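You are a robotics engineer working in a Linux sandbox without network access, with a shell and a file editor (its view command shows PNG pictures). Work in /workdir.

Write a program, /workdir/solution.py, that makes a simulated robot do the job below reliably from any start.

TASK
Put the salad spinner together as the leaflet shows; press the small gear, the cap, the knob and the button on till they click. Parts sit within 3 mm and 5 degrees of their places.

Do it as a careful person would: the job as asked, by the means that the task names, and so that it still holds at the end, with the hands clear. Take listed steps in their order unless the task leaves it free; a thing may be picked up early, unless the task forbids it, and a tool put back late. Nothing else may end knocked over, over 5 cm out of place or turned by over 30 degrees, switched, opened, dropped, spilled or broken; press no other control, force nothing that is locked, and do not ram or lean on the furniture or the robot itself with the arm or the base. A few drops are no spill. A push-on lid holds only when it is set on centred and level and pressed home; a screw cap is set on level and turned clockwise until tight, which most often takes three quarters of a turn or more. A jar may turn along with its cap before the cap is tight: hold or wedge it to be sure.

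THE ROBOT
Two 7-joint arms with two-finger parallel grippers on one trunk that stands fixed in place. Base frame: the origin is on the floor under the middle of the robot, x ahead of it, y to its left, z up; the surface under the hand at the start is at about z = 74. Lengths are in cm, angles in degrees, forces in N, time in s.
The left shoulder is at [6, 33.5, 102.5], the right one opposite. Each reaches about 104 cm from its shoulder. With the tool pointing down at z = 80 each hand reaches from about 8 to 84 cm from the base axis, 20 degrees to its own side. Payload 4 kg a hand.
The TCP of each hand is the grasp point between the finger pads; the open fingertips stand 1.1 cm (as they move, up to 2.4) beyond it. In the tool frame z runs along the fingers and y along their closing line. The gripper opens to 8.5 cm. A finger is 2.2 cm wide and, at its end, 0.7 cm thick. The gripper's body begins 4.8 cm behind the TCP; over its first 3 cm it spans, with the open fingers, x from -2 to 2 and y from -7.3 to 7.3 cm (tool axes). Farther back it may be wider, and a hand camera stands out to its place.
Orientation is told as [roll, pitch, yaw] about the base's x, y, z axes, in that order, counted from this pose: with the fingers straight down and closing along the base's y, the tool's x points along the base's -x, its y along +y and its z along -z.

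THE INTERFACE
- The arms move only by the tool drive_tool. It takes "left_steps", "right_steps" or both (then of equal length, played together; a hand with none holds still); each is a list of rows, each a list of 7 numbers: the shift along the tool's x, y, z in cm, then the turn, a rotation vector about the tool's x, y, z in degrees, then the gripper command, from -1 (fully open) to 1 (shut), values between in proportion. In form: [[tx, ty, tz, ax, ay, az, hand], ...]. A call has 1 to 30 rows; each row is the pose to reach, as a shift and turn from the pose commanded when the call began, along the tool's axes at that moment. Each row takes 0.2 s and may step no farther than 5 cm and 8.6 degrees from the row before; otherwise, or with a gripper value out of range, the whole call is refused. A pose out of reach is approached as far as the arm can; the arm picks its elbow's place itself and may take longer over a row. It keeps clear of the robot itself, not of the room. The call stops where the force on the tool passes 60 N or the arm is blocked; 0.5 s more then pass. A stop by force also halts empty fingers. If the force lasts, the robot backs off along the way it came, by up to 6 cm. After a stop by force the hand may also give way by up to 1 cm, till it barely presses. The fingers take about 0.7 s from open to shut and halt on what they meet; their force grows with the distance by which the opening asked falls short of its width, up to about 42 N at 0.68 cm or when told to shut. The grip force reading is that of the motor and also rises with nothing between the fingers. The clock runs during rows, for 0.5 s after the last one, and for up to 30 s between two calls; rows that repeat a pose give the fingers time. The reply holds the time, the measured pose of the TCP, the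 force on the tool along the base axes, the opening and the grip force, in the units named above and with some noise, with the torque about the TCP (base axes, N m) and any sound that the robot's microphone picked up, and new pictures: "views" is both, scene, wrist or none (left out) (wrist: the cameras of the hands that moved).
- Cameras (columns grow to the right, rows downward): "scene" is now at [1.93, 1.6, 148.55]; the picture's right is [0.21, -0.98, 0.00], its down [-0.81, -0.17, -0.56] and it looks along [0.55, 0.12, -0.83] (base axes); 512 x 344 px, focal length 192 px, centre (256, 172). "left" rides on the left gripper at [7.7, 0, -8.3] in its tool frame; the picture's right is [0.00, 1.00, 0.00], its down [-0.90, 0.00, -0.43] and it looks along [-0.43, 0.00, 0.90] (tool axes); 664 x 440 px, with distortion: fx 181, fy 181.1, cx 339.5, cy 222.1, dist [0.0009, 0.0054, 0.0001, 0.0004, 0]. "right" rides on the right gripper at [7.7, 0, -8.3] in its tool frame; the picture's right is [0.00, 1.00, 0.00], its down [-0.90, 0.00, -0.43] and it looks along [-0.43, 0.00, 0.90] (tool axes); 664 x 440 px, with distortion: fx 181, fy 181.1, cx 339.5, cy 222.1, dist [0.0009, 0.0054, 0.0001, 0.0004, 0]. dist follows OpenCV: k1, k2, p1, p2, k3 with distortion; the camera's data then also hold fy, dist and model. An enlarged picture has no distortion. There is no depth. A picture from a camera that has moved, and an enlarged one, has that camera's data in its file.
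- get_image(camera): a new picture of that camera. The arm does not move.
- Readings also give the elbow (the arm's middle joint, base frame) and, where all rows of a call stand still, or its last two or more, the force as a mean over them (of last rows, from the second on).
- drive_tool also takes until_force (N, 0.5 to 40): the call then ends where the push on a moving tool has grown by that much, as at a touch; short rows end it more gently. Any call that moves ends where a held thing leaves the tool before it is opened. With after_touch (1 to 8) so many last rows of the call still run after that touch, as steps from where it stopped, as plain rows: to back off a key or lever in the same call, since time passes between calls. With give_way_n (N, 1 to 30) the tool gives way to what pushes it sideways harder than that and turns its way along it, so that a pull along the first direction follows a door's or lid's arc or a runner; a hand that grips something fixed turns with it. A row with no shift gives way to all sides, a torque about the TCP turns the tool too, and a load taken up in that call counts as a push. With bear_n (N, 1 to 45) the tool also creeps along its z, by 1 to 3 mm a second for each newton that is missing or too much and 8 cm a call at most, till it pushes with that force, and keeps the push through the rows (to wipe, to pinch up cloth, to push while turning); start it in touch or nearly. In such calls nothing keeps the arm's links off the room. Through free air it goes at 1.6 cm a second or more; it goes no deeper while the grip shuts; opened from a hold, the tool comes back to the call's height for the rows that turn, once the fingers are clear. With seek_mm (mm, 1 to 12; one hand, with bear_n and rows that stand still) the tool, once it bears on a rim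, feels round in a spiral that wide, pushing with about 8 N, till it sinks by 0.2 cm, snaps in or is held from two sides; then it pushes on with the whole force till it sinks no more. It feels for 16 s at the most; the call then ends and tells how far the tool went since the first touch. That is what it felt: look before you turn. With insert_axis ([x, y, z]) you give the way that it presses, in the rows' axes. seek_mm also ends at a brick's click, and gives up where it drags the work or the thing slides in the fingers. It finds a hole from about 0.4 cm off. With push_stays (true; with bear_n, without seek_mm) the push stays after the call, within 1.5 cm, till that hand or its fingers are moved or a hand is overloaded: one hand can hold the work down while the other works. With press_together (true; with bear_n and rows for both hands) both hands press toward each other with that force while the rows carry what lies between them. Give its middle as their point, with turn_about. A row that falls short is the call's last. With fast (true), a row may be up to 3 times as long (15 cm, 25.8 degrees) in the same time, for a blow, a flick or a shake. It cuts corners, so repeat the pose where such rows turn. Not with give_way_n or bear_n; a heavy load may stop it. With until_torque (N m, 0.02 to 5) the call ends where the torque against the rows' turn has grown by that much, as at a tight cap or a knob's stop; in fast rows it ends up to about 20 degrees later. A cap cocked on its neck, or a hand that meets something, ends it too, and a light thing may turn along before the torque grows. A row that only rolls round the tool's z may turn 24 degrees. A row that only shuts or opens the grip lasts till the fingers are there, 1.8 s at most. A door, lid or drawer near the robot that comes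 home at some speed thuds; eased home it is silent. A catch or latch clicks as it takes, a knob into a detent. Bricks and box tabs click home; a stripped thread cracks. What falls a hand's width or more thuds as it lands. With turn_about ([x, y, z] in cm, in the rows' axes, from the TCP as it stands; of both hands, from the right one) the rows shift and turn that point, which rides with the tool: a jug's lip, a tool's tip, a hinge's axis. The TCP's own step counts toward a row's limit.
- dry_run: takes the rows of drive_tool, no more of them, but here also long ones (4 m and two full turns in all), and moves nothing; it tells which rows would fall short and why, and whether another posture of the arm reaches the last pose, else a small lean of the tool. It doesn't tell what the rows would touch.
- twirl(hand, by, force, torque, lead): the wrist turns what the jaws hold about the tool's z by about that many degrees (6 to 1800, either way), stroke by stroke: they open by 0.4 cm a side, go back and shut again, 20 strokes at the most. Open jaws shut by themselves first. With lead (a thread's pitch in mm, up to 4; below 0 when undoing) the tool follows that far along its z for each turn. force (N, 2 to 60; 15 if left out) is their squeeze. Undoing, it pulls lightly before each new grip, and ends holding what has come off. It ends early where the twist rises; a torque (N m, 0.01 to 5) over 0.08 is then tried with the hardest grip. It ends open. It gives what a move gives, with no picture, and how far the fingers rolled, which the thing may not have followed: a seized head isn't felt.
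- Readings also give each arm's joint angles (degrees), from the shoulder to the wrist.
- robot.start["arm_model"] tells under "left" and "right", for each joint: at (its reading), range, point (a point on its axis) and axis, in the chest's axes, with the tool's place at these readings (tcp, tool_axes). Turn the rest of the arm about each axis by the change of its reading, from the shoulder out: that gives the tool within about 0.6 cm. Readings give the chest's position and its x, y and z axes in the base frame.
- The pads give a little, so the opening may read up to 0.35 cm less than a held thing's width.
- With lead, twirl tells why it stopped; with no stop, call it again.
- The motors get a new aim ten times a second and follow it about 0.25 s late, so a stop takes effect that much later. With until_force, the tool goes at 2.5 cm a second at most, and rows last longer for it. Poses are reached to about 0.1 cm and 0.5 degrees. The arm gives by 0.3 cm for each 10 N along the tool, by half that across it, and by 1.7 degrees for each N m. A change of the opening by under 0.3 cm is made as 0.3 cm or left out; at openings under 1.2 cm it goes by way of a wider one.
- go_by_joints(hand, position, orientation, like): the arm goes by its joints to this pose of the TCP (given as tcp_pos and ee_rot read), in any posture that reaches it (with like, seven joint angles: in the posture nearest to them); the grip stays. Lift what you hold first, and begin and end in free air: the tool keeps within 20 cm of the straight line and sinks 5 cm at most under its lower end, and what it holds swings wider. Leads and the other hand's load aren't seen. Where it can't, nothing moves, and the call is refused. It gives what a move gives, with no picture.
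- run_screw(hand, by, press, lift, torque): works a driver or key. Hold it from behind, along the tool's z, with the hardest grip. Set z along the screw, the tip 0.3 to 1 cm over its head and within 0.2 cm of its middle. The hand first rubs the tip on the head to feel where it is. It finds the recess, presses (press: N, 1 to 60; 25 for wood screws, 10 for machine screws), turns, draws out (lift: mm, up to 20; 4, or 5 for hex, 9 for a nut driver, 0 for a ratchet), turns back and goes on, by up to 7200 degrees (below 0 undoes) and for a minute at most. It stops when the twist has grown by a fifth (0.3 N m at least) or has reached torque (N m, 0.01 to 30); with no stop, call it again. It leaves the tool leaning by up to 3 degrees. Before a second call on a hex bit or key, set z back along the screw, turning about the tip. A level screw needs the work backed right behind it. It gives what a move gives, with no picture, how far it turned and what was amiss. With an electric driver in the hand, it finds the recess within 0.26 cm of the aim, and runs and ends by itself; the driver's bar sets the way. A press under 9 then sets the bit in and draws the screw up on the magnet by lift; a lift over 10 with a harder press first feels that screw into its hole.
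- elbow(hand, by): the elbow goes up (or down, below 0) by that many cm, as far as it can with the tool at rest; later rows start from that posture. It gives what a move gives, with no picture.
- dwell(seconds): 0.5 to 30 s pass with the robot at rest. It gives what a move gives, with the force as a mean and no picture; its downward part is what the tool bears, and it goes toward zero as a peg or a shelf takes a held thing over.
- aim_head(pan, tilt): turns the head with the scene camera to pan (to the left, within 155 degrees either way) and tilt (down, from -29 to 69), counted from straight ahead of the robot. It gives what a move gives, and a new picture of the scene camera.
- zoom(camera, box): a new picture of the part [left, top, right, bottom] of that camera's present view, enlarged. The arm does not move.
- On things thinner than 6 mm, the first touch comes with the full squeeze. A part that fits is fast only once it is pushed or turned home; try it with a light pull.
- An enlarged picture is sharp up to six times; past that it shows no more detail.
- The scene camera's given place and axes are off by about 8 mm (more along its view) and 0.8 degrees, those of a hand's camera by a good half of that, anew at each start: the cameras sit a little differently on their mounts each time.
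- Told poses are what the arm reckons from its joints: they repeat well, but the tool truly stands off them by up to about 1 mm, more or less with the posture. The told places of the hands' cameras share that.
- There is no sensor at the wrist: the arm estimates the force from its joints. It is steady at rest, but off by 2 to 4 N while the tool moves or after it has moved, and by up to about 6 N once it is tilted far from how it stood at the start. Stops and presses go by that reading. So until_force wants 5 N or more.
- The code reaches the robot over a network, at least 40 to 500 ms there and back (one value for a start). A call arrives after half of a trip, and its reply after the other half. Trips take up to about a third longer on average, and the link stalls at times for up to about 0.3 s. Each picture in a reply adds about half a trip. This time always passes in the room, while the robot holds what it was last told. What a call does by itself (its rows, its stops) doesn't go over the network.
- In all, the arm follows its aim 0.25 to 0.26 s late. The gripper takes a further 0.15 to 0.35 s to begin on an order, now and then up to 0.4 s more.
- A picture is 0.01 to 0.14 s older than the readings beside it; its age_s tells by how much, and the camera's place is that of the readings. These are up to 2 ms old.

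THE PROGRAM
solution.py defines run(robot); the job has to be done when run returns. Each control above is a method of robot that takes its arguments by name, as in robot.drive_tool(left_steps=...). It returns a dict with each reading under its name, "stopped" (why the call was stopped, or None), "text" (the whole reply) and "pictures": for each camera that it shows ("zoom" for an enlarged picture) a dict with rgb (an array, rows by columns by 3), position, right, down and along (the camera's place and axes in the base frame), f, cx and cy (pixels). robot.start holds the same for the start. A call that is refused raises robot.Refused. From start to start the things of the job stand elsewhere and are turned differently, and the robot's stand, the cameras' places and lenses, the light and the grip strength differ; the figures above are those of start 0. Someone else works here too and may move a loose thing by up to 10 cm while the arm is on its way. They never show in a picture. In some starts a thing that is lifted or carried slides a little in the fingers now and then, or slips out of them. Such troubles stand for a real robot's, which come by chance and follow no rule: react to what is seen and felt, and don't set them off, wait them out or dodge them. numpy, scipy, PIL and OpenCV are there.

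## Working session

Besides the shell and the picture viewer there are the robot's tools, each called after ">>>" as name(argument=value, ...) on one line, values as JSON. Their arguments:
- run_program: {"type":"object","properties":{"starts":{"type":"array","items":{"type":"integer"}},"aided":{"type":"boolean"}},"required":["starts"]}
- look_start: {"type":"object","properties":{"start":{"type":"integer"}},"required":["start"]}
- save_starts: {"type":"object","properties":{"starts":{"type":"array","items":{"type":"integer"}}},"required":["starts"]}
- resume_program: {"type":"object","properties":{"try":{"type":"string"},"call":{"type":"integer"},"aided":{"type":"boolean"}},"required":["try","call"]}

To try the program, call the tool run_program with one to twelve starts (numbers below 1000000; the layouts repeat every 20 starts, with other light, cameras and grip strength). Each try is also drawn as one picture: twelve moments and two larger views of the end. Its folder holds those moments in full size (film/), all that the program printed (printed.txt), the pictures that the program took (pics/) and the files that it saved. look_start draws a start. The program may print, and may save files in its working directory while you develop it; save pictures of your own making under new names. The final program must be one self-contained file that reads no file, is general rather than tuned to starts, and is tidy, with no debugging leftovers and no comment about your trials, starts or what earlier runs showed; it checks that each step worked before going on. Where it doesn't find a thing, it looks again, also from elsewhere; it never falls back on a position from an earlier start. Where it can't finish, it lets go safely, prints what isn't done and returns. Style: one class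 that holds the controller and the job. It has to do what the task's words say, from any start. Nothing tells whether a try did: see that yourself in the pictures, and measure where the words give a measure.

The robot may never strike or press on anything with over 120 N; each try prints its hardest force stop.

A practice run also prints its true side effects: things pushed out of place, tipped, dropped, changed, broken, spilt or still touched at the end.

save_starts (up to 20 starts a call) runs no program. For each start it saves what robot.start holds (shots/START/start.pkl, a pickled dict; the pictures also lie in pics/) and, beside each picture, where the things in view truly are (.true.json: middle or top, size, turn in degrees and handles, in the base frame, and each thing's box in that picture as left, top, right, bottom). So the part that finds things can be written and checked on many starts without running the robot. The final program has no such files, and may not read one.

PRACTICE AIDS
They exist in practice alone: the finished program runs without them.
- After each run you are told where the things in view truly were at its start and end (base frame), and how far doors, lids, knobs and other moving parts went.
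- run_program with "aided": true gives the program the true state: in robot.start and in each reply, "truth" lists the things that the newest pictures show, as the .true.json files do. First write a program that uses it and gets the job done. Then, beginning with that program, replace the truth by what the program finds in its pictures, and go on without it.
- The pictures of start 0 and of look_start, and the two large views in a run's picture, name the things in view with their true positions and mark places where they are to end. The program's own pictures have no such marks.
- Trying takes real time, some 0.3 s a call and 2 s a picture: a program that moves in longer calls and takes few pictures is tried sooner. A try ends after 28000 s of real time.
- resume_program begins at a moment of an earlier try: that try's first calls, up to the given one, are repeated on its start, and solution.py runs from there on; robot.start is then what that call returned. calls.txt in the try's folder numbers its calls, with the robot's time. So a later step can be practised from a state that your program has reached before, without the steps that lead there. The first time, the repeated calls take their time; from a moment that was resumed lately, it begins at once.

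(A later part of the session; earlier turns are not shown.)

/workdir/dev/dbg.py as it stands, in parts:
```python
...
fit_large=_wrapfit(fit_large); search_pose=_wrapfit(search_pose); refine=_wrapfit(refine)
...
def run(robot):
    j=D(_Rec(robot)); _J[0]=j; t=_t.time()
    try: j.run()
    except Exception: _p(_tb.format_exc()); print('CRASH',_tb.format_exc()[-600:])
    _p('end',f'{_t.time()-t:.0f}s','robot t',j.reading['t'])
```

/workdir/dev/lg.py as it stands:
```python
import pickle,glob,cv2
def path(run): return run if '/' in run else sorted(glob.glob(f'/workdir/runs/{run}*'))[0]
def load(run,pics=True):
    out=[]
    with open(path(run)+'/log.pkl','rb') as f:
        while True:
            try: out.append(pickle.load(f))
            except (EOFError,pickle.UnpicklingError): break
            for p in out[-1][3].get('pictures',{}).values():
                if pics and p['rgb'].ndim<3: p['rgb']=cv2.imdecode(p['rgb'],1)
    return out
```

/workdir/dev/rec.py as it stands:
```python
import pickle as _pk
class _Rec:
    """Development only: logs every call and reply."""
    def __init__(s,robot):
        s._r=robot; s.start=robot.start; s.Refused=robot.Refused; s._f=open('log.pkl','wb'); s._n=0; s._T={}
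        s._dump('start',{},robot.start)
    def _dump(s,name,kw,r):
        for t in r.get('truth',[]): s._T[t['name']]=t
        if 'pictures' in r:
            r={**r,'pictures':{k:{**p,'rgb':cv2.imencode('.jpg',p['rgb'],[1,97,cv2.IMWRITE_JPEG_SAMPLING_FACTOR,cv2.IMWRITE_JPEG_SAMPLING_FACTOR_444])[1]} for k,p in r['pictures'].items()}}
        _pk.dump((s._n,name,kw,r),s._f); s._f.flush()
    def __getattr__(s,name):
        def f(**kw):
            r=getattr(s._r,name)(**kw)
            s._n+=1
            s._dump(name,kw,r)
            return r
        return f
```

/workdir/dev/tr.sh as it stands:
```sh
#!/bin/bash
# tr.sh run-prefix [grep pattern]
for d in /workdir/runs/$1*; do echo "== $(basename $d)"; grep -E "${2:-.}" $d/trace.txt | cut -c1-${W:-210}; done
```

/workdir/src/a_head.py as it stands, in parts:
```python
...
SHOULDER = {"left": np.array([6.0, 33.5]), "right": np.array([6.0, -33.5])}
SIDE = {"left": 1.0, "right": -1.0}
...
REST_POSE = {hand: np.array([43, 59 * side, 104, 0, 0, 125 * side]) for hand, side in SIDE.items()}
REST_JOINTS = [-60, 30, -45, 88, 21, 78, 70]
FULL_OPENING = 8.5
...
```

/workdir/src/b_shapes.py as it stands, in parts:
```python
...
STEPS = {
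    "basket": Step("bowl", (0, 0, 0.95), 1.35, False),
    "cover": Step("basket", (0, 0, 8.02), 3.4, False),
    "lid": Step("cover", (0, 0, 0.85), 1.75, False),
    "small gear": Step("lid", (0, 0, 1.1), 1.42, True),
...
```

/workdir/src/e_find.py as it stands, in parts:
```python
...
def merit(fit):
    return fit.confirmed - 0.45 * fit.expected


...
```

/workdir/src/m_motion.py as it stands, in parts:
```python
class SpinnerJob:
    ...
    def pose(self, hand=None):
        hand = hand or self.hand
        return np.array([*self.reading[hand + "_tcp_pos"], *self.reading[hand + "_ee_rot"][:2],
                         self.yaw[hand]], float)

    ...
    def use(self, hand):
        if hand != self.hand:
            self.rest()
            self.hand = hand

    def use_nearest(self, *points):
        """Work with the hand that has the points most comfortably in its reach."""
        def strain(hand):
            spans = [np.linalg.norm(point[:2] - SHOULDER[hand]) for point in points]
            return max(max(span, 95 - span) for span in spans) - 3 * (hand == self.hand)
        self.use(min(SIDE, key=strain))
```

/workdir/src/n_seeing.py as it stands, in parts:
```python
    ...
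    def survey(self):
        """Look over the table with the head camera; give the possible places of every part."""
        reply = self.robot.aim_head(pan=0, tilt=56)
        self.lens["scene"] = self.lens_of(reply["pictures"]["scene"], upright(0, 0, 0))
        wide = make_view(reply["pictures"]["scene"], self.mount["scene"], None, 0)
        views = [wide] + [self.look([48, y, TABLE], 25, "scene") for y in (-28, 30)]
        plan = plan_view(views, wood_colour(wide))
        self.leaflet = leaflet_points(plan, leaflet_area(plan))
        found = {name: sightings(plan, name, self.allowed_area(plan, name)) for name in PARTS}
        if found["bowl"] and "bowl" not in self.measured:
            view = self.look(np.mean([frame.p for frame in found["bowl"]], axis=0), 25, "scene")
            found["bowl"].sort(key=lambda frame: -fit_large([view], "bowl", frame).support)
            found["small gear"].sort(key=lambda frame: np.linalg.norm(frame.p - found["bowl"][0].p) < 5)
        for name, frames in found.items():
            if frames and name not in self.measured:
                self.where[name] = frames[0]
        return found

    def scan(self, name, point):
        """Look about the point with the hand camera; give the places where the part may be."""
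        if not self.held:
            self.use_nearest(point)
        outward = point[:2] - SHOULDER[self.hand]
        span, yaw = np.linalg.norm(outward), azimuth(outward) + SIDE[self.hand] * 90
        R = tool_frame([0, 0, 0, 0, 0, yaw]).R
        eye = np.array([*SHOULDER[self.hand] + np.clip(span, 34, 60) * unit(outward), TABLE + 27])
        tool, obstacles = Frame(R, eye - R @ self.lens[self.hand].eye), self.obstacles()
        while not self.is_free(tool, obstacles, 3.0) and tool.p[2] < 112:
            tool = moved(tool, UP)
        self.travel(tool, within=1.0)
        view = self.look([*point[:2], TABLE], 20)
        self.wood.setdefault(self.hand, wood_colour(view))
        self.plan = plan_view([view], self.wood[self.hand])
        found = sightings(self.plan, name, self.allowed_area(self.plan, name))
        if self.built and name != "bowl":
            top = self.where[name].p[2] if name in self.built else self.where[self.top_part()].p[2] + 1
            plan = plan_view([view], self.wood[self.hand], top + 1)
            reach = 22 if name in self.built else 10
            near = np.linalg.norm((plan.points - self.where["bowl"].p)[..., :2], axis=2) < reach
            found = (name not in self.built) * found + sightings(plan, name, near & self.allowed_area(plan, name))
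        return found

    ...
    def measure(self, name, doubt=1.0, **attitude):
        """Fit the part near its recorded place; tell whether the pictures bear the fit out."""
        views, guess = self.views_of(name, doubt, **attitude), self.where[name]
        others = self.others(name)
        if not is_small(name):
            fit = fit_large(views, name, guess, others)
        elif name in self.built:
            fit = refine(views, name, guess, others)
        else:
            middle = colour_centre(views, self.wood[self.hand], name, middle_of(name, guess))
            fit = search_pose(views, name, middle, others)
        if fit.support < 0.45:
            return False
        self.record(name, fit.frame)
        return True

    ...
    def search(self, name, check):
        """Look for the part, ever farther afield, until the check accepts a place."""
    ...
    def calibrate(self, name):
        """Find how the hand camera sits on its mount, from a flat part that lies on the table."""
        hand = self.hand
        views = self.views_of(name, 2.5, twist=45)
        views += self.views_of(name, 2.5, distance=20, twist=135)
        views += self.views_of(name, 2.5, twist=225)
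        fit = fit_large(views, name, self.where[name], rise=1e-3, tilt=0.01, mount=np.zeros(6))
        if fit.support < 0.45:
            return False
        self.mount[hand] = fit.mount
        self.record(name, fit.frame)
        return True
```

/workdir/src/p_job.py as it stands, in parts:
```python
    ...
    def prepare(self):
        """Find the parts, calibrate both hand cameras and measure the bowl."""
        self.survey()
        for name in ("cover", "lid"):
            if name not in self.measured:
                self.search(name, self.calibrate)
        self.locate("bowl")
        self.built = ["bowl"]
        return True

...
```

```bash
cd /workdir; dev/tr.sh 010
```

```text
== 010_start0
8 r fit_large bowl [57.64  5.94 73.91] t0.6 y0 sup 0.60 135/224 st0.00 err [ 0.76 -1.01 -0.09] T0 
8 r fit_large bowl [ 50.37 -29.35  74.04] t2.5 y-0 sup 0.35 26/72 st0.00 err [-6.470e+00 -3.602e+01  3.000e-02] T0 
8 r fit_large bowl [71.42 61.8  73.92] t1.6 y-0 sup 0.54 17/31 st0.00 err [14.55 55.04 -0.08] T0 
8 r survey bowl:3/1.1 baske:3/2.8 cover:1/1.9 lid:1/1.9 small:3/1.2 large:3/0.4 cap:3/0.8 knob:3/0.9 butto:3/0.5 leaf 76.0
13 l scan cover [[66.3, 29.3, 74.0]] [65.5, 30.0, 74.7]
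28 l fit_large cover [65.52 30.05 74.  ] t0.0 y-0 sup 0.93 836/887 st0.02 err [ 0.02  0.05 -0.  ] T0 mount [-0.   -0.39  0.28] [-0.21  0.2  -0.15]
33 r scan lid [[63.5, -15.0, 74.0], [69.8, -7.0, 74.0]] [64.3, -14.0, 75.9]
48 r fit_large lid [ 64.15 -14.01  74.  ] t0.0 y-90 sup 0.81 1985/2334 st0.02 err [-0.15 -0.01  0.05] T0 mount [0.15 0.32 0.29] [ 0.32  0.26 -0.21]
53 l scan bowl [[57.0, 7.0, 74.0], [78.8, 31.6, 74.0], [31.4, 55.4, 74.0]] [56.9, 6.9, 79.3]
58 l fit_large bowl [57.    7.   73.93] t0.2 y-0 sup 0.68 481/670 st0.01 err [ 0.08  0.09 -0.07] T0 
60 l scan basket [[45.7, 40.1, 74.0], [73.0, 61.3, 74.0], [29.6, 47.4, 74.0]] [45.2, 40.2, 79.7]
65 l fit_large basket [45.21 40.23 74.01] t0.2 y-0 sup 0.85 405/471 st0.04 err [0.01 0.02 0.01] T0 
66 l plan basket seat pick [ 45.  40.  85.  -0.  -0. 135.] put [57.  7. 86.  0.  0. 63.] tips [0.  0.  8.4] 0.8s 1 dry
71 l here basket [45.2  40.22 74.  ] t0.1 y-0 sup 0.93 198/214 st0.00 err [-0.  0.  0.] T0 d [0.01 0.02 0.  ] w 2.2
73 l feel left 0.01 F [0.1, -0.8, -0.3] 
79 l fit_large bowl [56.97  7.01 73.91] t0.2 y0 sup 0.59 432/667 st0.00 err [ 0.06  0.09 -0.09] T0 
82 l held basket [57.05  7.03 78.23] t0.5 y-72 sup 0.89 149/167 st0.00 err [0.1  0.02 0.03] T0 d [-0.07 -0.13 -0.05] w 1.01
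87 l feel left 0.69 F [-0.4, -0.1, 1.1] 
95 l fit_large basket [56.91  7.06 75.02] t0.1 y-72 sup 0.83 420/479 st0.04 err [0.   0.05 0.02] T0 
95 l seated? basket [0.01 0.02 0.15] tilt 0.1
97 l scan cover [[66.3, 29.5, 74.0]] [65.5, 30.0, 74.7]
103 l fit_large cover [65.54 30.06 74.01] t0.0 y-0 sup 0.95 294/310 st0.02 err [0.04 0.06 0.01] T0 
104 l plan cover seat pick [ 66.  30.  77.  -0.  -0. 120.] put [57.  7. 86.  0.  0. 63.] tips [0.   0.   0.42] 0.7s 1 dry
108 l here cover [65.54 30.06 74.  ] t0.0 y-0 sup 0.91 158/174 st0.00 err [0.04 0.06 0.  ] T0 d [-0.    0.    0.01] w 4.23
110 l feel left 0.07 F [-0.4, 0.7, 0.0] 
117 l fit_large basket [56.92  7.08 75.03] t0.2 y-72 sup 0.67 316/410 st0.03 err [0.01 0.07 0.03] T0 
120 l held cover [56.93  7.16 88.47] t0.1 y-57 sup 0.82 118/144 st0.00 err [ 0.03  0.06 -0.03] T0 d [-0.04 -0.02 -0.03] w 2.97
122 l feel left 0.54 F [-0.7, 0.5, 0.6] 
130 l fit_large cover [56.93  6.98 83.08] t0.1 y-57 sup 0.91 282/306 st0.01 err [ 0.03 -0.02 -0.02] T0 
130 l seated? cover [ 0.03 -0.04  0.04] tilt 0.1
135 r scan lid [[63.5, -15.2, 74.0], [60.3, -5.5, 74.0]] [64.3, -14.0, 75.9]
140 r fit_large lid [ 64.14 -14.02  74.  ] t0.0 y-90 sup 0.83 661/785 st0.02 err [-0.16 -0.02  0.05] T0 
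141 r plan lid seat pick [  64.  -19.   78.   -0.   -0. -120.] put [ 62.   5.  88.   0.   0. -52.] tips [5.   0.   1.35] 1.0s 1 dry
145 r here lid [ 64.17 -14.03  73.99] t0.1 y-90 sup 0.86 326/379 st0.00 err [-0.13 -0.04  0.04] T0 d [0.   0.04 0.01] w 2.45
147 r feel left 0.07 F [0.5, 1.0, 0.4] 
153 r fit_large cover [56.79  6.87 83.11] t0.0 y-57 sup 0.92 207/222 st0.00 err [-0.11 -0.13  0.01] T0 
156 r held lid [56.65  6.93 87.69] t0.4 y-22 sup 0.85 279/327 st0.00 err [-0.15 -0.09  0.04] T0 d [ 0.07 -0.05  0.03] w 1.19
161 r feel left 0.39 F [0.3, 0.8, 0.5] 
169 r fit_large lid [56.84  6.9  83.83] t0.0 y-21 sup 0.84 753/892 st0.01 err [-0.16 -0.   -0.02] T0 
169 r seated? lid [ 0.04 -0.02 -0.13] tilt 0.0
176 r scan small gear [[45.1, -7.0, 74.0], [44.3, -26.3, 74.0], [48.2, -26.1, 74.0]] [45.3, -6.9, 75.7]
182 r search_pose small gear [45.27 -6.94 74.67] t0.1 y0 sup 0.85 122/143 st0.01 lead 0.48 err [-0.03 -0.03  0.02] T0 
184 r scan cap [[39.0, -8.5, 74.0], [22.1, -50.9, 74.0], [32.6, -10.7, 74.0]] [39.1, -8.4, 75.1]
190 r search_pose cap [39.4  -8.52 74.41] t25.7 y5 sup 0.78 138/173 st0.01 lead 0.50 err [-0.03 -0.09 -0.01] T26 
192 r scan knob [[42.8, -14.5, 74.0]] [42.9, -14.3, 75.7]
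198 r search_pose knob [ 43.85 -13.05  75.71] t90.0 y-37 sup 0.86 211/239 st0.01 lead 0.22 err [-0.07 -0.12  0.01] T90 
199 r plan small gear seat pick [ 45.  -7.  78.   0.  -0. -90.] put [ 57.   7.  88.   0.   0. -52.] tips [0.   0.   0.95] 1.6s 1 dry
202 r here small gear [45.28 -6.93 74.66] t0.1 y0 sup 0.85 92/108 st0.00 err [-0.02 -0.03  0.01] T0 d [0.01 0.01 0.  ] w 3.08
204 r feel left 0.10 F [0.8, 3.2, 0.4] 
210 r fit_large lid [56.83  6.91 83.83] t0.0 y-22 sup 0.82 723/864 st0.00 err [-0.17  0.01 -0.02] T0 
213 r held small gear [56.7   6.97 88.41] t0.6 y38 sup 0.73 66/91 st0.00 err [-0.1  -0.04 -0.04] T0 d [ 0.07 -0.13 -0.02] w 1.85
216 r feel left 0.70 F [-0.7, 2.1, 1.8] 
223 r refine small gear [56.75  6.98 85.1 ] t0.2 y38 sup 0.85 158/181 st0.01 err [-0.15 -0.02  0.05] T0 
223 r seated? small gear [ 0.02 -0.05  0.17] tilt 0.2
229 l feel left 0.74 F [-0.6, 0.0, 1.0] 
236 l press small gear 5 10 14 17* 18 -0
241 r scan large gear [[46.5, -28.3, 74.0]] [46.5, -28.5, 75.8]
247 r fit_large large gear [ 46.4  -28.63  74.7 ] t0.2 y-119 sup 0.85 167/194 st0.01 err [-0.1  -0.13  0.05] T0 
249 r scan button [[37.3, -29.5, 74.0]] [37.3, -29.6, 75.1]
255 r search_pose button [ 37.23 -29.7   73.9 ] t0.5 y0 sup 0.86 89/102 st0.04 lead 0.19 err [-0.08 -0.1  -0.1 ] T0 
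256 r plan large gear seat pick [  46.  -29.   78.    0.   -0. -119.] put [ 61.   5.  88.   0.   0. -82.] tips [0.   0.   0.95] 2.0s 1 dry
260 r here large gear [ 46.45 -28.58  74.68] t0.1 y-119 sup 0.83 109/132 st0.00 err [-0.05 -0.08  0.03] T0 d [0.06 0.02 0.02] w 3.88
262 r feel left 0.08 F [0.8, 2.4, 1.0] 
269 r fit_large lid [56.83  6.9  83.86] t0.1 y-21 sup 0.88 641/720 st0.01 err [-0.16 -0.01  0.01] T0 
272 r held large gear [61.31  5.13 89.72] t0.1 y-82 sup 0.83 95/114 st0.00 err [-0.09 -0.07 -0.03] T0 d [ 0.03 -0.13  0.01] w 2.55
274 r feel left 0.52 F [-1.6, 0.0, 6.8] 
281 r fit_large large gear [61.43  5.08 85.01] t0.5 y-84 sup 0.63 131/201 st0.01 err [-0.17 -0.11  0.06] T0 
281 r seated? large gear [-0.03  0.    0.06] tilt 0.5
286 l scan cap [[39.3, -8.3, 74.0], [43.5, -12.5, 74.0], [20.6, 16.1, 74.0]] [39.1, -8.4, 75.1]
291 l search_pose cap [39.48 -8.4  74.38] t25.5 y-6 sup 0.79 133/161 st0.01 lead 0.53 err [ 0.06  0.02 -0.05] T26 
292 l plan cap seat pick [ 38.  -8.  77.  -0. -25.  -4.] put [61.  5. 90.  0.  0. 63.] tips [0.   0.   0.25] 1.8s 1 dry
296 l here cap [39.55 -8.43 74.4 ] t25.6 y-6 sup 0.81 98/121 st0.00 err [ 0.13 -0.   -0.02] T26 d [-0.08 -0.03  0.01] w 3.39
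298 l feel left 0.05 F [0.6, 0.6, -0.1] 
305 l fit_large large gear [61.61  5.2  84.93] t0.1 y-82 sup 0.79 162/205 st0.02 err [ 0.01  0.   -0.02] T0 
308 l held cap [61.66  5.29 89.81] t0.0 y62 sup 0.77 91/118 st0.00 err [ 0.06 -0.01 -0.04] T0 d [-0.04 -0.03 -0.04] w 2.2
311 l feel left 0.65 F [0.0, 1.2, 0.8] 
319 l refine cap [61.63  5.23 86.84] t0.1 y62 sup 0.76 156/203 st0.01 err [ 0.03  0.03 -0.11] T0 
319 l seated? cap [ 0.02 -0.02  0.12] tilt 0.1
324 l feel left 0.82 F [0.7, 0.5, 2.7] 
333 l press cap 6 11 15 19 21 24* 25 0
338 r scan knob [[42.8, -14.7, 74.0], [64.2, 4.2, 74.0], [58.8, 5.5, 74.0], [54.2, -2.5, 84.9]] [43.1, -14.4, 75.7]
344 r search_pose knob [ 44.02 -13.16  75.7 ] t90.0 y-37 sup 0.88 214/241 st0.02 lead 0.23 err [-0.09 -0.12  0.  ] T90 
345 r plan knob stage t90 pick [  43.  -14.   77.    0.    0. -127.] put [ 56. -14.  77.   0.   0. -19.] tips [-0.44 -0.55  1.3 ] 2.2s 1 dry
349 r here knob [ 44.02 -13.14  75.69] t89.9 y-37 sup 0.81 173/212 st0.00 err [-0.09 -0.1  -0.01] T90 d [ 0.01 -0.01  0.01] w 3.25
352 r feel left 0.09 F [-1.5, 0.1, 2.1] 
357 r held knob [ 54.13 -13.57  78.08] t89.9 y72 sup 0.81 149/184 st0.00 err [-0.05 -0.1  -0.01] T90 d [ 0.15 -0.18 -0.01] w 2.06
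359 r feel left 0.39 F [-0.5, -0.8, -0.3] 
367 r scan knob [[55.7, -14.0, 74.0]] [56.1, -13.9, 75.0]
373 r search_pose knob [ 54.4  -13.42  75.  ] t90.0 y71 sup 0.86 182/210 st0.01 lead 0.23 err [-0.09 -0.07  0.  ] T90 
374 r plan knob stage t0 pick [  57.  -14.   77.    0.  -25. -199.] put [ 58. -24.  76.  -0.  65. -78.] tips [ 0.38 -0.13  1.2 ] 1.9s 1 dry
378 r here knob [ 54.36 -13.39  75.09] t90.1 y71 sup 0.82 99/122 st0.00 err [-0.13 -0.04  0.09] T90 d [-0.08 -0.01 -0.06] w 3.43
382 r feel left 0.07 F [0.7, 1.4, -0.1] 
388 r held knob [ 57.99 -22.1   77.03] t0.2 y121 sup 0.84 86/102 st0.00 err [-0.12 -0.    0.13] T0 d [ 0.04 -0.04 -0.13] w 2.06
390 r feel left 0.54 F [0.7, 0.8, 2.4] 
398 r scan knob [[58.0, -22.3, 74.0]] [58.1, -22.0, 75.7]
404 r search_pose knob [ 58.04 -22.09  73.98] t0.0 y0 sup 0.90 133/147 st0.01 lead 0.36 err [-0.07 -0.09 -0.02] T0 
405 r plan knob seat pick [  58.  -22.   77.    0.   -0. -120.] put [ 62.   3.  89.   0.   0. -57.] tips [0.  0.  0.8] 1.8s 1 dry
409 r here knob [ 58.03 -22.06  73.99] t0.1 y0 sup 0.86 103/120 st0.00 err [-0.07 -0.06 -0.01] T0 d [ 0.02 -0.02 -0.01] w 3.46
414 r feel left 0.04 F [0.6, 2.0, 2.9] 
421 r fit_large large gear [61.47  5.1  85.  ] t0.2 y-82 sup 0.76 122/160 st0.00 err [-0.12 -0.1   0.05] T0 
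424 r held knob [61.8   2.44 89.33] t0.2 y63 sup 0.78 69/88 st0.00 err [-0.11 -0.06  0.03] T0 d [ 0.1  -0.09 -0.04] w 2.03
428 r feel left 0.63 F [-0.6, 0.3, 1.1] 
436 r refine knob [61.91  2.51 85.94] t0.1 y63 sup 0.78 137/170 st0.02 err [-0.09  0.    0.04] T0 
436 r seated? knob [0.05 0.05 0.15] tilt 0.1
439 r feel left 0.77 F [1.2, 1.6, 2.5] 
446 r press knob 6 9 13 16* 17 0
449 r scan button [[37.3, -29.5, 74.0]] [37.3, -29.6, 75.1]
454 r search_pose button [ 37.23 -29.69  73.89] t0.6 y0 sup 0.84 85/101 st0.03 lead 0.31 err [-0.08 -0.09 -0.11] T0 
455 r plan button seat pick [  37.  -30.   77.    1.    0. -120.] put [ 52.   9.  88.   0.   0. -47.] tips [0.   0.   0.88] 1.6s 1 dry
459 r here button [ 37.2  -29.71  73.77] t1.0 y0 sup 0.85 62/73 st0.00 err [-0.1  -0.13 -0.23] T0 d [-0.03 -0.02  0.11] w 3.18
462 r feel left 0.05 F [1.2, 1.9, 2.1] 
468 r fit_large lid [56.83  6.94 83.84] t0.0 y-21 sup 0.84 637/748 st0.01 err [-0.17 -0.06 -0.01] T0 
471 r held button [51.58  8.98 87.63] t1.2 y73 sup 0.83 57/68 st0.00 err [-0.13 -0.1  -0.07] T1 d [ 0.13 -0.06 -0.01] w 1.96
475 r feel left 0.60 F [-0.9, 0.1, 4.0] 
483 r refine button [51.7   8.96 85.08] t0.4 y73 sup 0.90 69/76 st0.01 err [-0.1  -0.03 -0.02] T0 
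483 r seated? button [0.05 0.04 0.14] tilt 0.4
489 l feel left 0.76 F [-0.2, 0.0, 1.9] 
497 l press button 6 11 16 22 25* 28 2
499 l end 1359s robot t 1092.0
```

View /workdir/runs/010_start0/film.png

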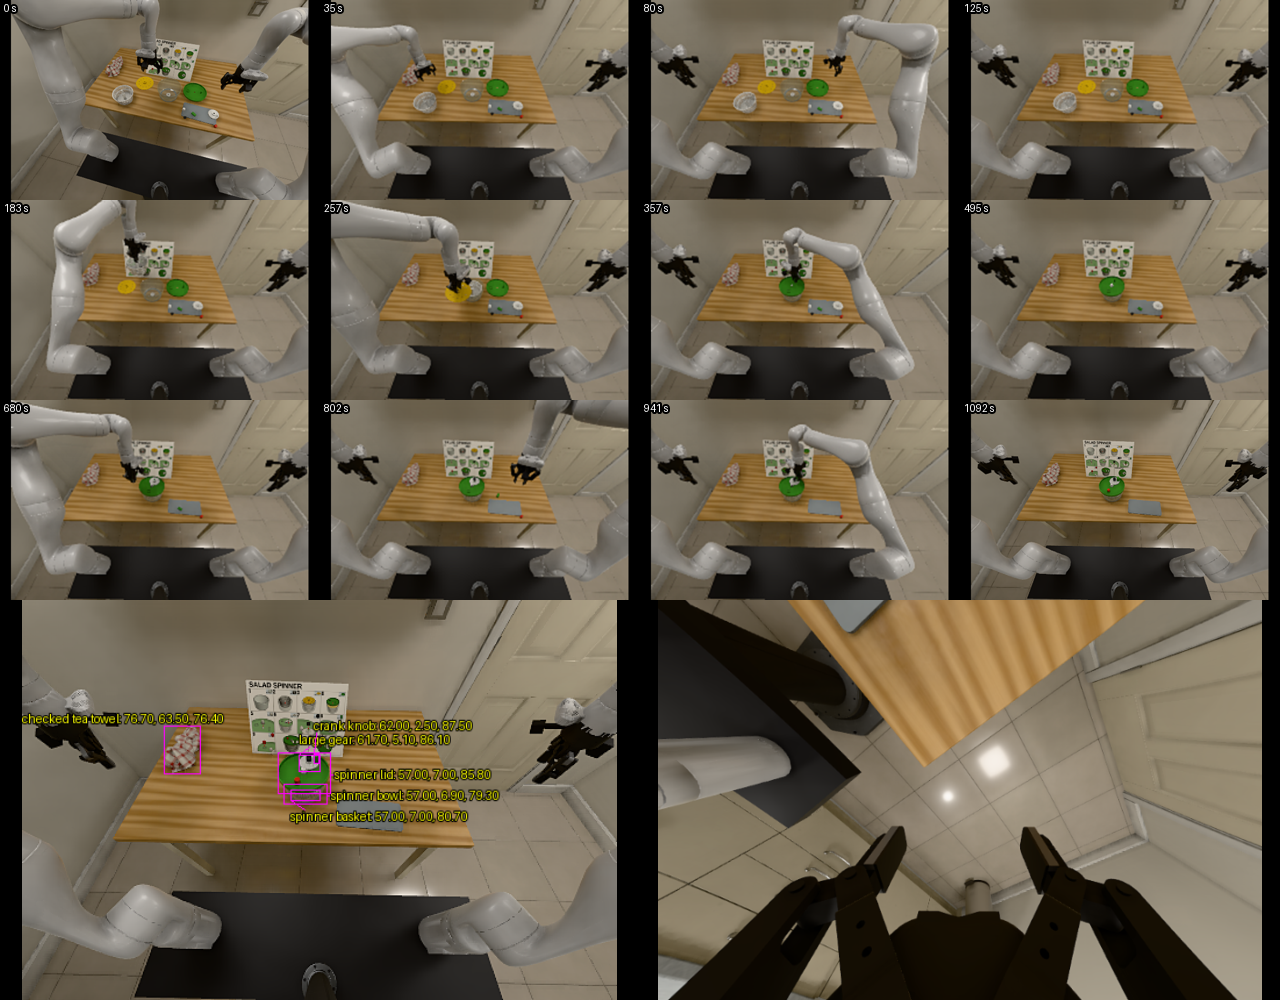

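```bash
cd /workdir/dev; cat > tm.py <<'E'
import sys,collections
from lg import load
L=load(sys.argv[1],False); t=0; T=collections.Counter(); N=collections.Counter(); R=collections.Counter()
for n,name,kw,r in L[1:]:
    k=name+('+uf%s'%kw['until_force'] if 'until_force' in kw else ''); N[k]+=1
    R[k]+=len(kw.get('left_steps',kw.get('right_steps',[])))
    if 't' in r: T[k]+=r['t']-t; t=r['t']
for k in N: print(k,N[k],'rows',R[k],round(T[k]))
print('min elbow',min(r[h+'_elbow'][2] for _,_,_,r in L if 'left_elbow' in r for h in ('left','right')))
for n,name,kw,r in L:
    if name=='go_by_joints': print(n,kw['hand'],r[kw['hand']+'_joint angles'])
E
python3 tm.py 010; ls -la --time-style=full-iso /workdir/runs/010_start0 | head; head -30 /workdir/runs/010_start0/calls.txt | cut -c1-100
```

```text
drive_tool 226 rows 1551 654
go_by_joints 16 rows 0 59
aim_head 1 rows 0 2
zoom 111 rows 0 0
drive_tool+uf14 72 rows 466 238
dry_run 10 rows 78 0
drive_tool+uf10 39 rows 84 70
drive_tool+uf8 10 rows 64 22
drive_tool+uf7 8 rows 95 28
drive_tool+uf6 6 rows 68 19
min elbow 95.48
2 left [-60.4, 25.0, -38.7, 81.5, 15.5, 79.0, 76.3]
4 right [-61.7, 25.1, -40.7, 81.9, 16.3, 78.7, 75.5]
10 right [-61.0, 25.2, -39.8, 81.4, 16.0, 79.1, 75.9]
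30 left [-60.2, 24.7, -38.1, 81.6, 14.9, 78.8, 76.8]
50 right [-59.9, 24.8, -38.0, 81.5, 15.1, 79.0, 76.3]
132 left [-60.7, 24.9, -39.0, 81.7, 15.7, 78.7, 76.5]
171 right [-60.8, 24.9, -39.1, 81.6, 15.6, 78.8, 76.6]
173 left [-60.0, 24.7, -38.1, 81.7, 15.2, 78.8, 76.6]
225 right [-59.9, 24.5, -37.7, 81.8, 14.9, 78.6, 76.9]
238 left [-60.6, 24.9, -39.0, 81.7, 15.6, 78.7, 76.3]
283 right [-60.3, 24.9, -38.5, 81.5, 15.3, 78.9, 76.5]
335 left [-60.9, 24.9, -39.1, 81.6, 15.4, 78.9, 76.6]
364 right [-60.7, 25.1, -39.2, 81.4, 15.7, 79.1, 75.8]
395 right [-61.0, 25.0, -39.5, 81.6, 15.7, 79.0, 76.2]
485 right [-60.2, 24.8, -38.6, 81.8, 15.5, 78.7, 76.4]
499 left [-60.4, 24.7, -38.5, 81.7, 15.3, 78.7, 76.8]
total 17040
drwxr-xr-x  4 agent agent     4096 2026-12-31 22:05:13.558526695 +0000 .
drwxr-xr-x 18 agent agent     4096 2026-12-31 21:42:07.486468233 +0000 ..
-rw-r--r--  1 agent agent    10700 1970-01-01 00:00:00.000000000 +0000 calls.txt
drwxr-xr-x  2 agent agent     4096 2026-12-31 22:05:13.510526693 +0000 film
-rw-r--r--  1 agent agent  1345304 1970-01-01 00:00:00.000000000 +0000 film.png
-rw-r--r--  1 agent agent 15967960 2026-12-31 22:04:47.057231172 +0000 log.pkl
drwxr-xr-x  2 agent agent    12288 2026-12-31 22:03:19.050909225 +0000 pics
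-rw-r--r--  1 agent agent       32 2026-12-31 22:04:47.057231172 +0000 printed.txt
-rw-r--r--  1 agent agent    76373 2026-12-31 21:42:07.495646538 +0000 solution.py
1 1.7 s drive_tool
2 6.8 s go_by_joints
3 8.7 s drive_tool
4 13.0 s go_by_joints
5 14.5 s aim_head
6 15.0 s zoom
7 15.7 s zoom
8 16.6 s zoom
9 18.8 s drive_tool
10 20.5 s go_by_joints
11 24.0 s drive_tool
12 29.4 s drive_tool
13 29.8 s zoom
14 32.8 s drive_tool
15 35.5 s drive_tool
16 35.8 s zoom
17 38.8 s drive_tool
18 41.1 s drive_tool
19 41.5 s zoom
20 45.5 s drive_tool
21 47.1 s drive_tool
22 47.4 s zoom
23 50.5 s drive_tool
24 50.9 s zoom
25 55.3 s drive_tool
26 55.7 s zoom
27 58.8 s drive_tool
28 59.2 s zoom
29 63.2 s drive_tool
30 69.8 s go_by_joints
```

```bash
cd /workdir; cat > dev/ed.py <<'E'
def rep(path,*pairs):
    p='/workdir/'+path; s=open(p).read()
    for a,b in zip(pairs[::2],pairs[1::2]):
        assert s.count(a)==1,(path,s.count(a),a[:60])
        s=s.replace(a,b)
    open(p,'w').write(s)
E
cd dev; python3 - <<'E'
from ed import rep
from lg import load
for n,name,kw,r in load('010',False):
    if 'left_elbow' in r:
        for h in ('left','right'):
            if r[h+'_elbow'][2]<108 and h+'_steps' in kw and n%3==0: print(n,h,r[h+'_elbow'],r[h+'_tcp_pos'],r[h+'_ee_rot'],r[h+'_joint angles'])
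rep('src/b_shapes.py','(0, 0, 0.95), 1.35','(0, 0, 1.0), 1.3','(0, 0, 8.02), 3.4','(0, 0, 8.05), 3.35','(0, 0, 0.85), 1.75','(0, 0, 0.75), 1.8')
rep('src/a_head.py','[-60, 30, -45, 88, 21, 78, 70]','[-60, 25, -39, 82, 15, 79, 76]')
rep('src/m_motion.py','''        """Work with the hand that has the points most comfortably in its reach."""
        def strain(hand):
            spans = [np.linalg.norm(point[:2] - SHOULDER[hand]) for point in points]
            return max(max(span, 95 - span) for span in spans) - 3 * (hand == self.hand)
        self.use(min(SIDE, key=strain))''','''        """Change hands if the points are out of easy reach and the other hand is better placed."""
        def strain(hand):
            spans = [np.linalg.norm(point[:2] - SHOULDER[hand]) for point in points]
            return max(66, *spans, *(94 - span for span in spans)) - (hand == self.hand)
        self.use(min(SIDE, key=strain))''')
rep('src/n_seeing.py','''        if not self.held:
            self.use_nearest(point)
''','''        if self.built and not self.held and np.linalg.norm(point[:2] - SHOULDER[self.hand]) > 78:
            self.use_nearest(point)
''','key=lambda frame: -fit_large([view], "bowl", frame).support)','key=lambda frame: -merit(fit_large([view], "bowl", frame)))',
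'''        hand = self.hand
        views = self.views_of''','''        views = self.views_of''','self.mount[hand] = fit.mount','self.mount[self.hand] = fit.mount',
'fit = fit_large(views, name, guess, others)','fit = fit_large(views, name, guess, others, rise=0.005 if name == "bowl" else 0.4)')
rep('src/p_job.py','''        for name in ("cover", "lid"):
            if name not in self.measured:
                self.search(name, self.calibrate)
''','''        for hand, name in (("right", "lid"), ("left", "cover")):
            if name not in self.measured:
                self.use(hand)
                self.search(name, self.calibrate)
''')
rep('dev/rec.py','''            r=getattr(s._r,name)(**kw)
''','''            import time; t=time.time(); r=getattr(s._r,name)(**kw); s._tt[name]=s._tt.get(name,0)+time.time()-t
''','s._T={}','s._T={}; s._tt={}')
rep('dev/dbg.py',"'robot t',j.reading['t'])","'robot t',j.reading['t'],{k:round(v) for k,v in j.robot._tt.items()})")
E
./build.sh rec.py dbg.py
```

```text
387 right [35.58, -62.5, 97.41] [58.42, -23.76, 79.21] [1.1, 64.7, -76.5] [-43.5, 97.7, -82.1, 64.3, 27.4, 77.2, 96.1]
390 right [35.72, -61.99, 95.48] [58.44, -23.67, 76.31] [0.5, 65.4, -77.0] [-42.8, 100.4, -80.9, 62.1, 27.8, 77.4, 98.7]
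393 right [35.51, -62.51, 96.71] [59.01, -26.3, 77.7] [0.4, 64.9, -77.1] [-43.6, 98.7, -81.1, 59.2, 26.9, 81.2, 99.4]
```

>>> run_program(starts=[104,106,107,110,111,113], aided=true)

```text
start 104: the program ran to its end; ended at 890 s after 392 calls; force stops 0; side effects: none; picture: runs/011_start104/film.png
truly, at the start (base frame, cm): spinner bowl middle [63.8, -0.5, 79.3], turned -78.0 degrees; spinner basket middle [46.1, 31.1, 79.7], turned 15.0 degrees; basket cover middle [66.6, 22.0, 74.7], turned -89.0 degrees; spinner lid middle [73.6, -34.2, 75.9], turned -85.0 degrees; large gear middle [47.0, -37.9, 75.8], turned 94.0 degrees; small gear middle [51.8, -20.4, 75.4], turned -112.0 degrees; gear cap middle [34.9, -39.1, 74.7], turned 73.0 degrees; crank knob middle [34.4, -24.6, 75.0], turned 146.0 degrees; brake button middle [39.0, -32.0, 75.8], turned 35.0 degrees; prep board middle [44.5, -26.5, 74.3], turned -90.0 degrees
truly, at the end (base frame, cm): spinner bowl middle [63.8, -0.5, 79.3], turned -78.0 degrees; spinner basket middle [63.9, -0.5, 80.7], turned -46.0 degrees; basket cover middle [63.8, -0.4, 83.8], turned -150.0 degrees; spinner lid middle [63.9, -0.4, 85.8], turned -61.0 degrees; large gear middle [66.4, -4.7, 86.1], turned -121.0 degrees; small gear middle [63.9, -0.5, 86.0], turned 10.0 degrees; gear cap middle [34.9, -39.1, 74.7], turned 73.0 degrees; crank knob middle [34.4, -24.6, 75.0], turned 146.0 degrees; brake button middle [39.0, -32.0, 75.8], turned 35.0 degrees; checked tea towel middle [76.7, 53.5, 76.4], its own corners [[80.3, 48.5, 74.1], [64.6, 55.3, 74.1], [69.2, 46.8, 74.1], [95.3, 60.0, 74.1]], 17% lying open; prep board middle [44.5, -26.5, 74.3], turned -90.0 degrees
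Trying again: the lid is no longer where it was
Trying again: there is no way to take the cap
Trying again: there is no way to take the cap
Trying again: there is no way to take the cap
Trying again: there is no way to take the cap
Trying again: there is no way to take the cap
Trying again: there is no way to take the cap
Trying again: there is no way to take the cap
Trying again: there is no way to take the cap
Trying again: there is no way to take the cap
Trying again: there is no way to take the cap
Not done: cap, knob, button

start 106: the program ran to its end; ended at 1661 s after 764 calls; force stops 0; side effects: none; picture: runs/011_start106/film.png
truly, at the start (base frame, cm): spinner bowl middle [63.6, 15.7, 79.3], turned 176.0 degrees; spinner basket middle [45.3, 37.3, 79.7], turned 9.0 degrees; basket cover middle [69.9, 43.5, 74.7], turned -87.0 degrees; spinner lid middle [64.7, -6.6, 75.9], turned -90.0 degrees; large gear middle [46.9, -17.3, 75.8], turned 142.0 degrees; small gear middle [37.2, -9.1, 75.4], turned 15.0 degrees; gear cap middle [51.5, 0.3, 75.1], turned 61.0 degrees; crank knob middle [36.7, -15.2, 75.0], turned -7.0 degrees; brake button middle [40.7, -3.2, 75.8], turned -81.0 degrees; prep board middle [44.5, -11.5, 74.3], turned -90.0 degrees
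truly, at the end (base frame, cm): spinner bowl middle [63.8, 15.7, 79.3], turned 177.0 degrees; spinner basket middle [63.8, 15.7, 80.7], turned -51.0 degrees; basket cover middle [63.9, 15.7, 83.8], turned -148.0 degrees; spinner lid middle [63.8, 15.7, 85.8], turned -107.0 degrees; large gear middle [62.4, 10.9, 86.1], turned -171.0 degrees; small gear middle [63.8, 15.7, 86.0], turned 81.0 degrees; gear cap middle [62.4, 10.9, 87.6], turned 65.0 degrees; crank knob middle [59.8, 10.4, 87.5], turned 1.0 degrees; brake button middle [43.9, 2.3, 75.1], turned 111.0 degrees; checked tea towel middle [76.7, 68.5, 76.4], its own corners [[80.4, 63.4, 74.1], [64.6, 70.2, 74.1], [69.3, 61.8, 74.1], [95.3, 74.9, 74.1]], 17% lying open
Trying again: the bowl cannot be looked at
Trying again: a move was stopped: stopped in row 5 (left hand): the held thing left the tool; the commanded pose is now the measured one
Trying again: the fingers met something beside the knob
Trying again: a move was stopped: stopped in row 10 (left hand): the held thing left the tool; the commanded pose is now the measured one
Trying again: there is no way to take the button
Trying again: there is no way to take the button
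Trying again: there is no way to take the button
Trying again: there is no way to take the button
Trying again: there is no way to take the button
Trying again: there is no way to take the button
Trying again: there is no way to take the button
Trying again: there is no way to take the button
Trying again: there is no way to take the button
Not done: button

start 107: the program ran to its end; ended at 1821 s after 943 calls; force stops 0; side effects: none; picture: runs/011_start107/film.png
truly, at the start (base frame, cm): spinner bowl middle [50.8, 10.3, 79.3], turned 175.0 degrees; spinner basket middle [28.4, 25.4, 79.7], turned -109.0 degrees; basket cover middle [51.9, 38.2, 74.7], turned -85.0 degrees; spinner lid middle [50.2, -13.6, 75.9], turned -94.0 degrees; large gear middle [33.6, -24.0, 75.8], turned -14.0 degrees; small gear middle [22.2, -7.9, 75.4], turned -34.0 degrees; gear cap middle [23.7, -24.7, 75.4], turned 104.0 degrees; crank knob middle [35.6, 1.3, 75.0], turned -110.0 degrees; brake button middle [26.1, -1.7, 75.0], turned 179.0 degrees; spinner leaflet middle [72.9, 3.6, 87.3], turned -91.0 degrees; prep board middle [29.5, -16.5, 74.3], turned -90.0 degrees
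truly, at the end (base frame, cm): spinner bowl middle [50.8, 10.2, 79.3], turned 175.0 degrees; spinner basket middle [50.8, 10.3, 80.7], turned -94.0 degrees; basket cover middle [50.7, 10.2, 83.8], turned -156.0 degrees; spinner lid middle [50.8, 10.2, 85.8], turned -118.0 degrees; large gear middle [48.5, 5.7, 86.1], turned -177.0 degrees; small gear middle [50.8, 10.3, 86.0], turned 35.0 degrees; gear cap middle [48.5, 5.8, 87.6], turned 100.0 degrees; crank knob middle [40.1, 20.1, 75.7], turned -171.0 degrees; brake button middle [26.1, -1.7, 75.0], turned 179.0 degrees; checked tea towel middle [61.7, 63.5, 76.4], its own corners [[65.4, 58.4, 74.1], [49.6, 65.2, 74.1], [54.3, 56.8, 74.1], [80.3, 69.9, 74.1]], 17% lying open
Trying again: a pose was out of reach
Trying again: the lid was not found
Trying again: the knob was not found
Trying again: the lid was not found
Trying again: the large gear could not be measured
Trying again: there is no way to take the knob
Trying again: the fingers met something beside the knob
Trying again: the large gear could not be measured
Trying again: the fingers met something beside the knob
Not done: knob, button

start 110: the program ran to its end; ended at 1417 s after 705 calls; force stops 0; side effects: none; picture: runs/011_start110/film.png
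truly, at the start (base frame, cm): spinner bowl middle [58.7, 12.2, 79.3], turned -93.0 degrees; spinner basket middle [48.3, 34.7, 79.7], turned 84.0 degrees; basket cover middle [67.3, 36.6, 74.7], turned -84.0 degrees; spinner lid middle [64.5, -10.8, 75.9], turned -84.0 degrees; large gear middle [47.0, -27.4, 75.8], turned -64.0 degrees; small gear middle [36.0, -20.6, 75.1], turned 53.0 degrees; gear cap middle [40.8, -4.7, 75.4], turned 116.0 degrees; crank knob middle [38.0, -15.4, 75.5], turned 172.0 degrees; brake button middle [46.3, -2.4, 75.0], turned -8.0 degrees; prep board middle [44.9, -17.0, 74.3], turned -96.0 degrees
truly, at the end (base frame, cm): spinner bowl middle [58.7, 12.2, 79.3], turned -93.0 degrees; spinner basket middle [58.7, 12.2, 80.7], turned 17.0 degrees; basket cover middle [58.7, 12.2, 83.8], turned -150.0 degrees; spinner lid middle [58.8, 12.2, 85.8], turned -79.0 degrees; large gear middle [47.0, -27.4, 75.8], turned -64.0 degrees; small gear middle [35.7, -21.3, 75.1], turned 72.0 degrees; gear cap middle [40.8, -4.7, 75.4], turned 116.0 degrees; crank knob middle [38.0, -15.4, 75.5], turned 172.0 degrees; brake button middle [46.3, -2.4, 75.0], turned -8.0 degrees; checked tea towel middle [77.0, 63.4, 76.1], its own corners [[80.3, 58.5, 74.1], [64.6, 65.2, 74.1], [68.7, 56.6, 74.1], [95.3, 70.1, 74.1]], 17% lying open
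Trying again: there is no way to take the small gear
Trying again: the fingers did not close on the small gear as they should
Trying again: the fingers did not close on the small gear as they should
Trying again: the fingers did not close on the small gear as they should
Trying again: the fingers did not close on the small gear as they should
Trying again: the fingers did not close on the small gear as they should
Trying again: the fingers did not close on the small gear as they should
Trying again: the fingers did not close on the small gear as they should
Trying again: the fingers did not close on the small gear as they should
Trying again: the small gear cannot be looked at
Not done: small gear, large gear, cap, knob, button

start 111: the program ran to its end; ended at 925 s after 473 calls; force stops 0; side effects: none; picture: runs/011_start111/film.png
truly, at the start (base frame, cm): spinner bowl middle [53.6, -1.5, 79.3], turned -175.0 degrees; spinner basket middle [33.2, 8.7, 79.7], turned -170.0 degrees; basket cover middle [55.1, 20.1, 74.7], turned -93.0 degrees; spinner lid middle [56.8, -37.8, 75.9], turned -179.0 degrees; large gear middle [40.1, -42.0, 75.8], turned 67.0 degrees; small gear middle [40.8, -20.3, 75.7], turned 36.0 degrees; gear cap middle [29.7, -25.1, 75.4], turned -120.0 degrees; crank knob middle [27.9, -34.2, 75.4], turned 133.0 degrees; brake button middle [26.8, -30.6, 75.0], turned -87.0 degrees; spinner leaflet middle [76.9, 2.6, 87.3], turned -91.0 degrees; prep board middle [35.5, -31.2, 74.3], turned -88.0 degrees
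truly, at the end (base frame, cm): spinner bowl middle [53.7, -1.5, 79.3], turned -175.0 degrees; spinner basket middle [53.7, -1.4, 80.7], turned 153.0 degrees; basket cover middle [53.7, -1.4, 83.8], turned -160.0 degrees; spinner lid middle [56.9, -37.9, 75.9], turned 176.0 degrees; large gear middle [40.1, -42.0, 75.8], turned 67.0 degrees; small gear middle [40.8, -20.3, 75.7], turned 36.0 degrees; gear cap middle [29.7, -25.1, 75.4], turned -120.0 degrees; crank knob middle [27.9, -34.2, 75.4], turned 133.0 degrees; brake button middle [26.8, -30.6, 75.0], turned -87.0 degrees; checked tea towel middle [66.7, 48.5, 76.4], its own corners [[70.4, 43.4, 74.1], [54.6, 50.2, 74.1], [59.3, 41.8, 74.1], [85.3, 54.9, 74.1]], 17% lying open; prep board middle [35.5, -31.2, 74.3], turned -88.0 degrees
Trying again: the cover was not found
Trying again: the cover was not found
Trying again: the cover was not found
Trying again: the cover was not found
Trying again: the cover was not found
Trying again: the cover was not found
Trying again: the cover was not found
Trying again: the cover was not found
Trying again: the cover was not found
Trying again: the cover was not found
Not done: lid, small gear, large gear, cap, knob, button

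start 113: the program ran to its end; ended at 1096 s after 562 calls; force stops 0; side effects: none; picture: runs/011_start113/film.png
truly, at the start (base frame, cm): spinner bowl middle [51.6, 22.5, 79.3], turned 3.0 degrees; spinner basket middle [32.5, 46.1, 79.7], turned 52.0 degrees; basket cover middle [53.6, 45.8, 74.7], turned -176.0 degrees; spinner lid middle [60.0, -17.9, 75.9], turned -64.0 degrees; large gear middle [35.7, -24.5, 75.8], turned -111.0 degrees; small gear middle [37.5, -2.8, 75.7], turned -94.0 degrees; gear cap middle [28.6, -2.6, 75.4], turned 46.0 degrees; crank knob middle [37.0, -9.3, 76.4], turned -94.0 degrees; brake button middle [28.8, -6.7, 75.8], turned -76.0 degrees; prep board middle [33.9, -11.6, 74.3], turned -94.0 degrees; spinner leaflet middle [75.5, 20.1, 87.3], turned -88.0 degrees
truly, at the end (base frame, cm): spinner bowl middle [51.6, 22.5, 79.3], turned 3.0 degrees; spinner basket middle [51.7, 22.5, 80.7], turned -23.0 degrees; basket cover middle [51.6, 22.5, 83.8], turned 111.0 degrees; spinner lid middle [61.4, -18.1, 75.9], turned -69.0 degrees; large gear middle [35.7, -24.5, 75.8], turned -111.0 degrees; small gear middle [37.5, -2.8, 75.7], turned -94.0 degrees; gear cap middle [28.6, -2.6, 75.4], turned 46.0 degrees; crank knob middle [37.0, -9.3, 76.4], turned -94.0 degrees; brake button middle [28.8, -6.7, 75.8], turned -76.0 degrees; checked tea towel middle [66.7, 68.5, 76.4], its own corners [[70.3, 63.5, 74.1], [54.6, 70.3, 74.1], [59.2, 61.8, 74.1], [85.3, 75.0, 74.1]], 17% lying open
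Trying again: the cover could not be measured
Trying again: the cover could not be measured
Could not put it back: a move was stopped: stopped in row 8 (right hand): the held thing left the tool; the commanded pose is now the measured one
Trying again: the cover could not be measured
Could not put it back: the lid does not sit well in the fingers
Trying again: the cover could not be measured
Trying again: the cover could not be measured
Could not put it back: a move was stopped: stopped in row 11 (right hand): the held thing left the tool; the commanded pose is now the measured one
Trying again: the cover could not be measured
Trying again: the cover could not be measured
Could not put it back: the lid does not sit well in the fingers
Trying again: the cover could not be measured
Trying again: the cover could not be measured
Trying again: the cover could not be measured
Could not put it back: the lid does not sit well in the fingers
Not done: lid, small gear, large gear, cap, knob, button
```

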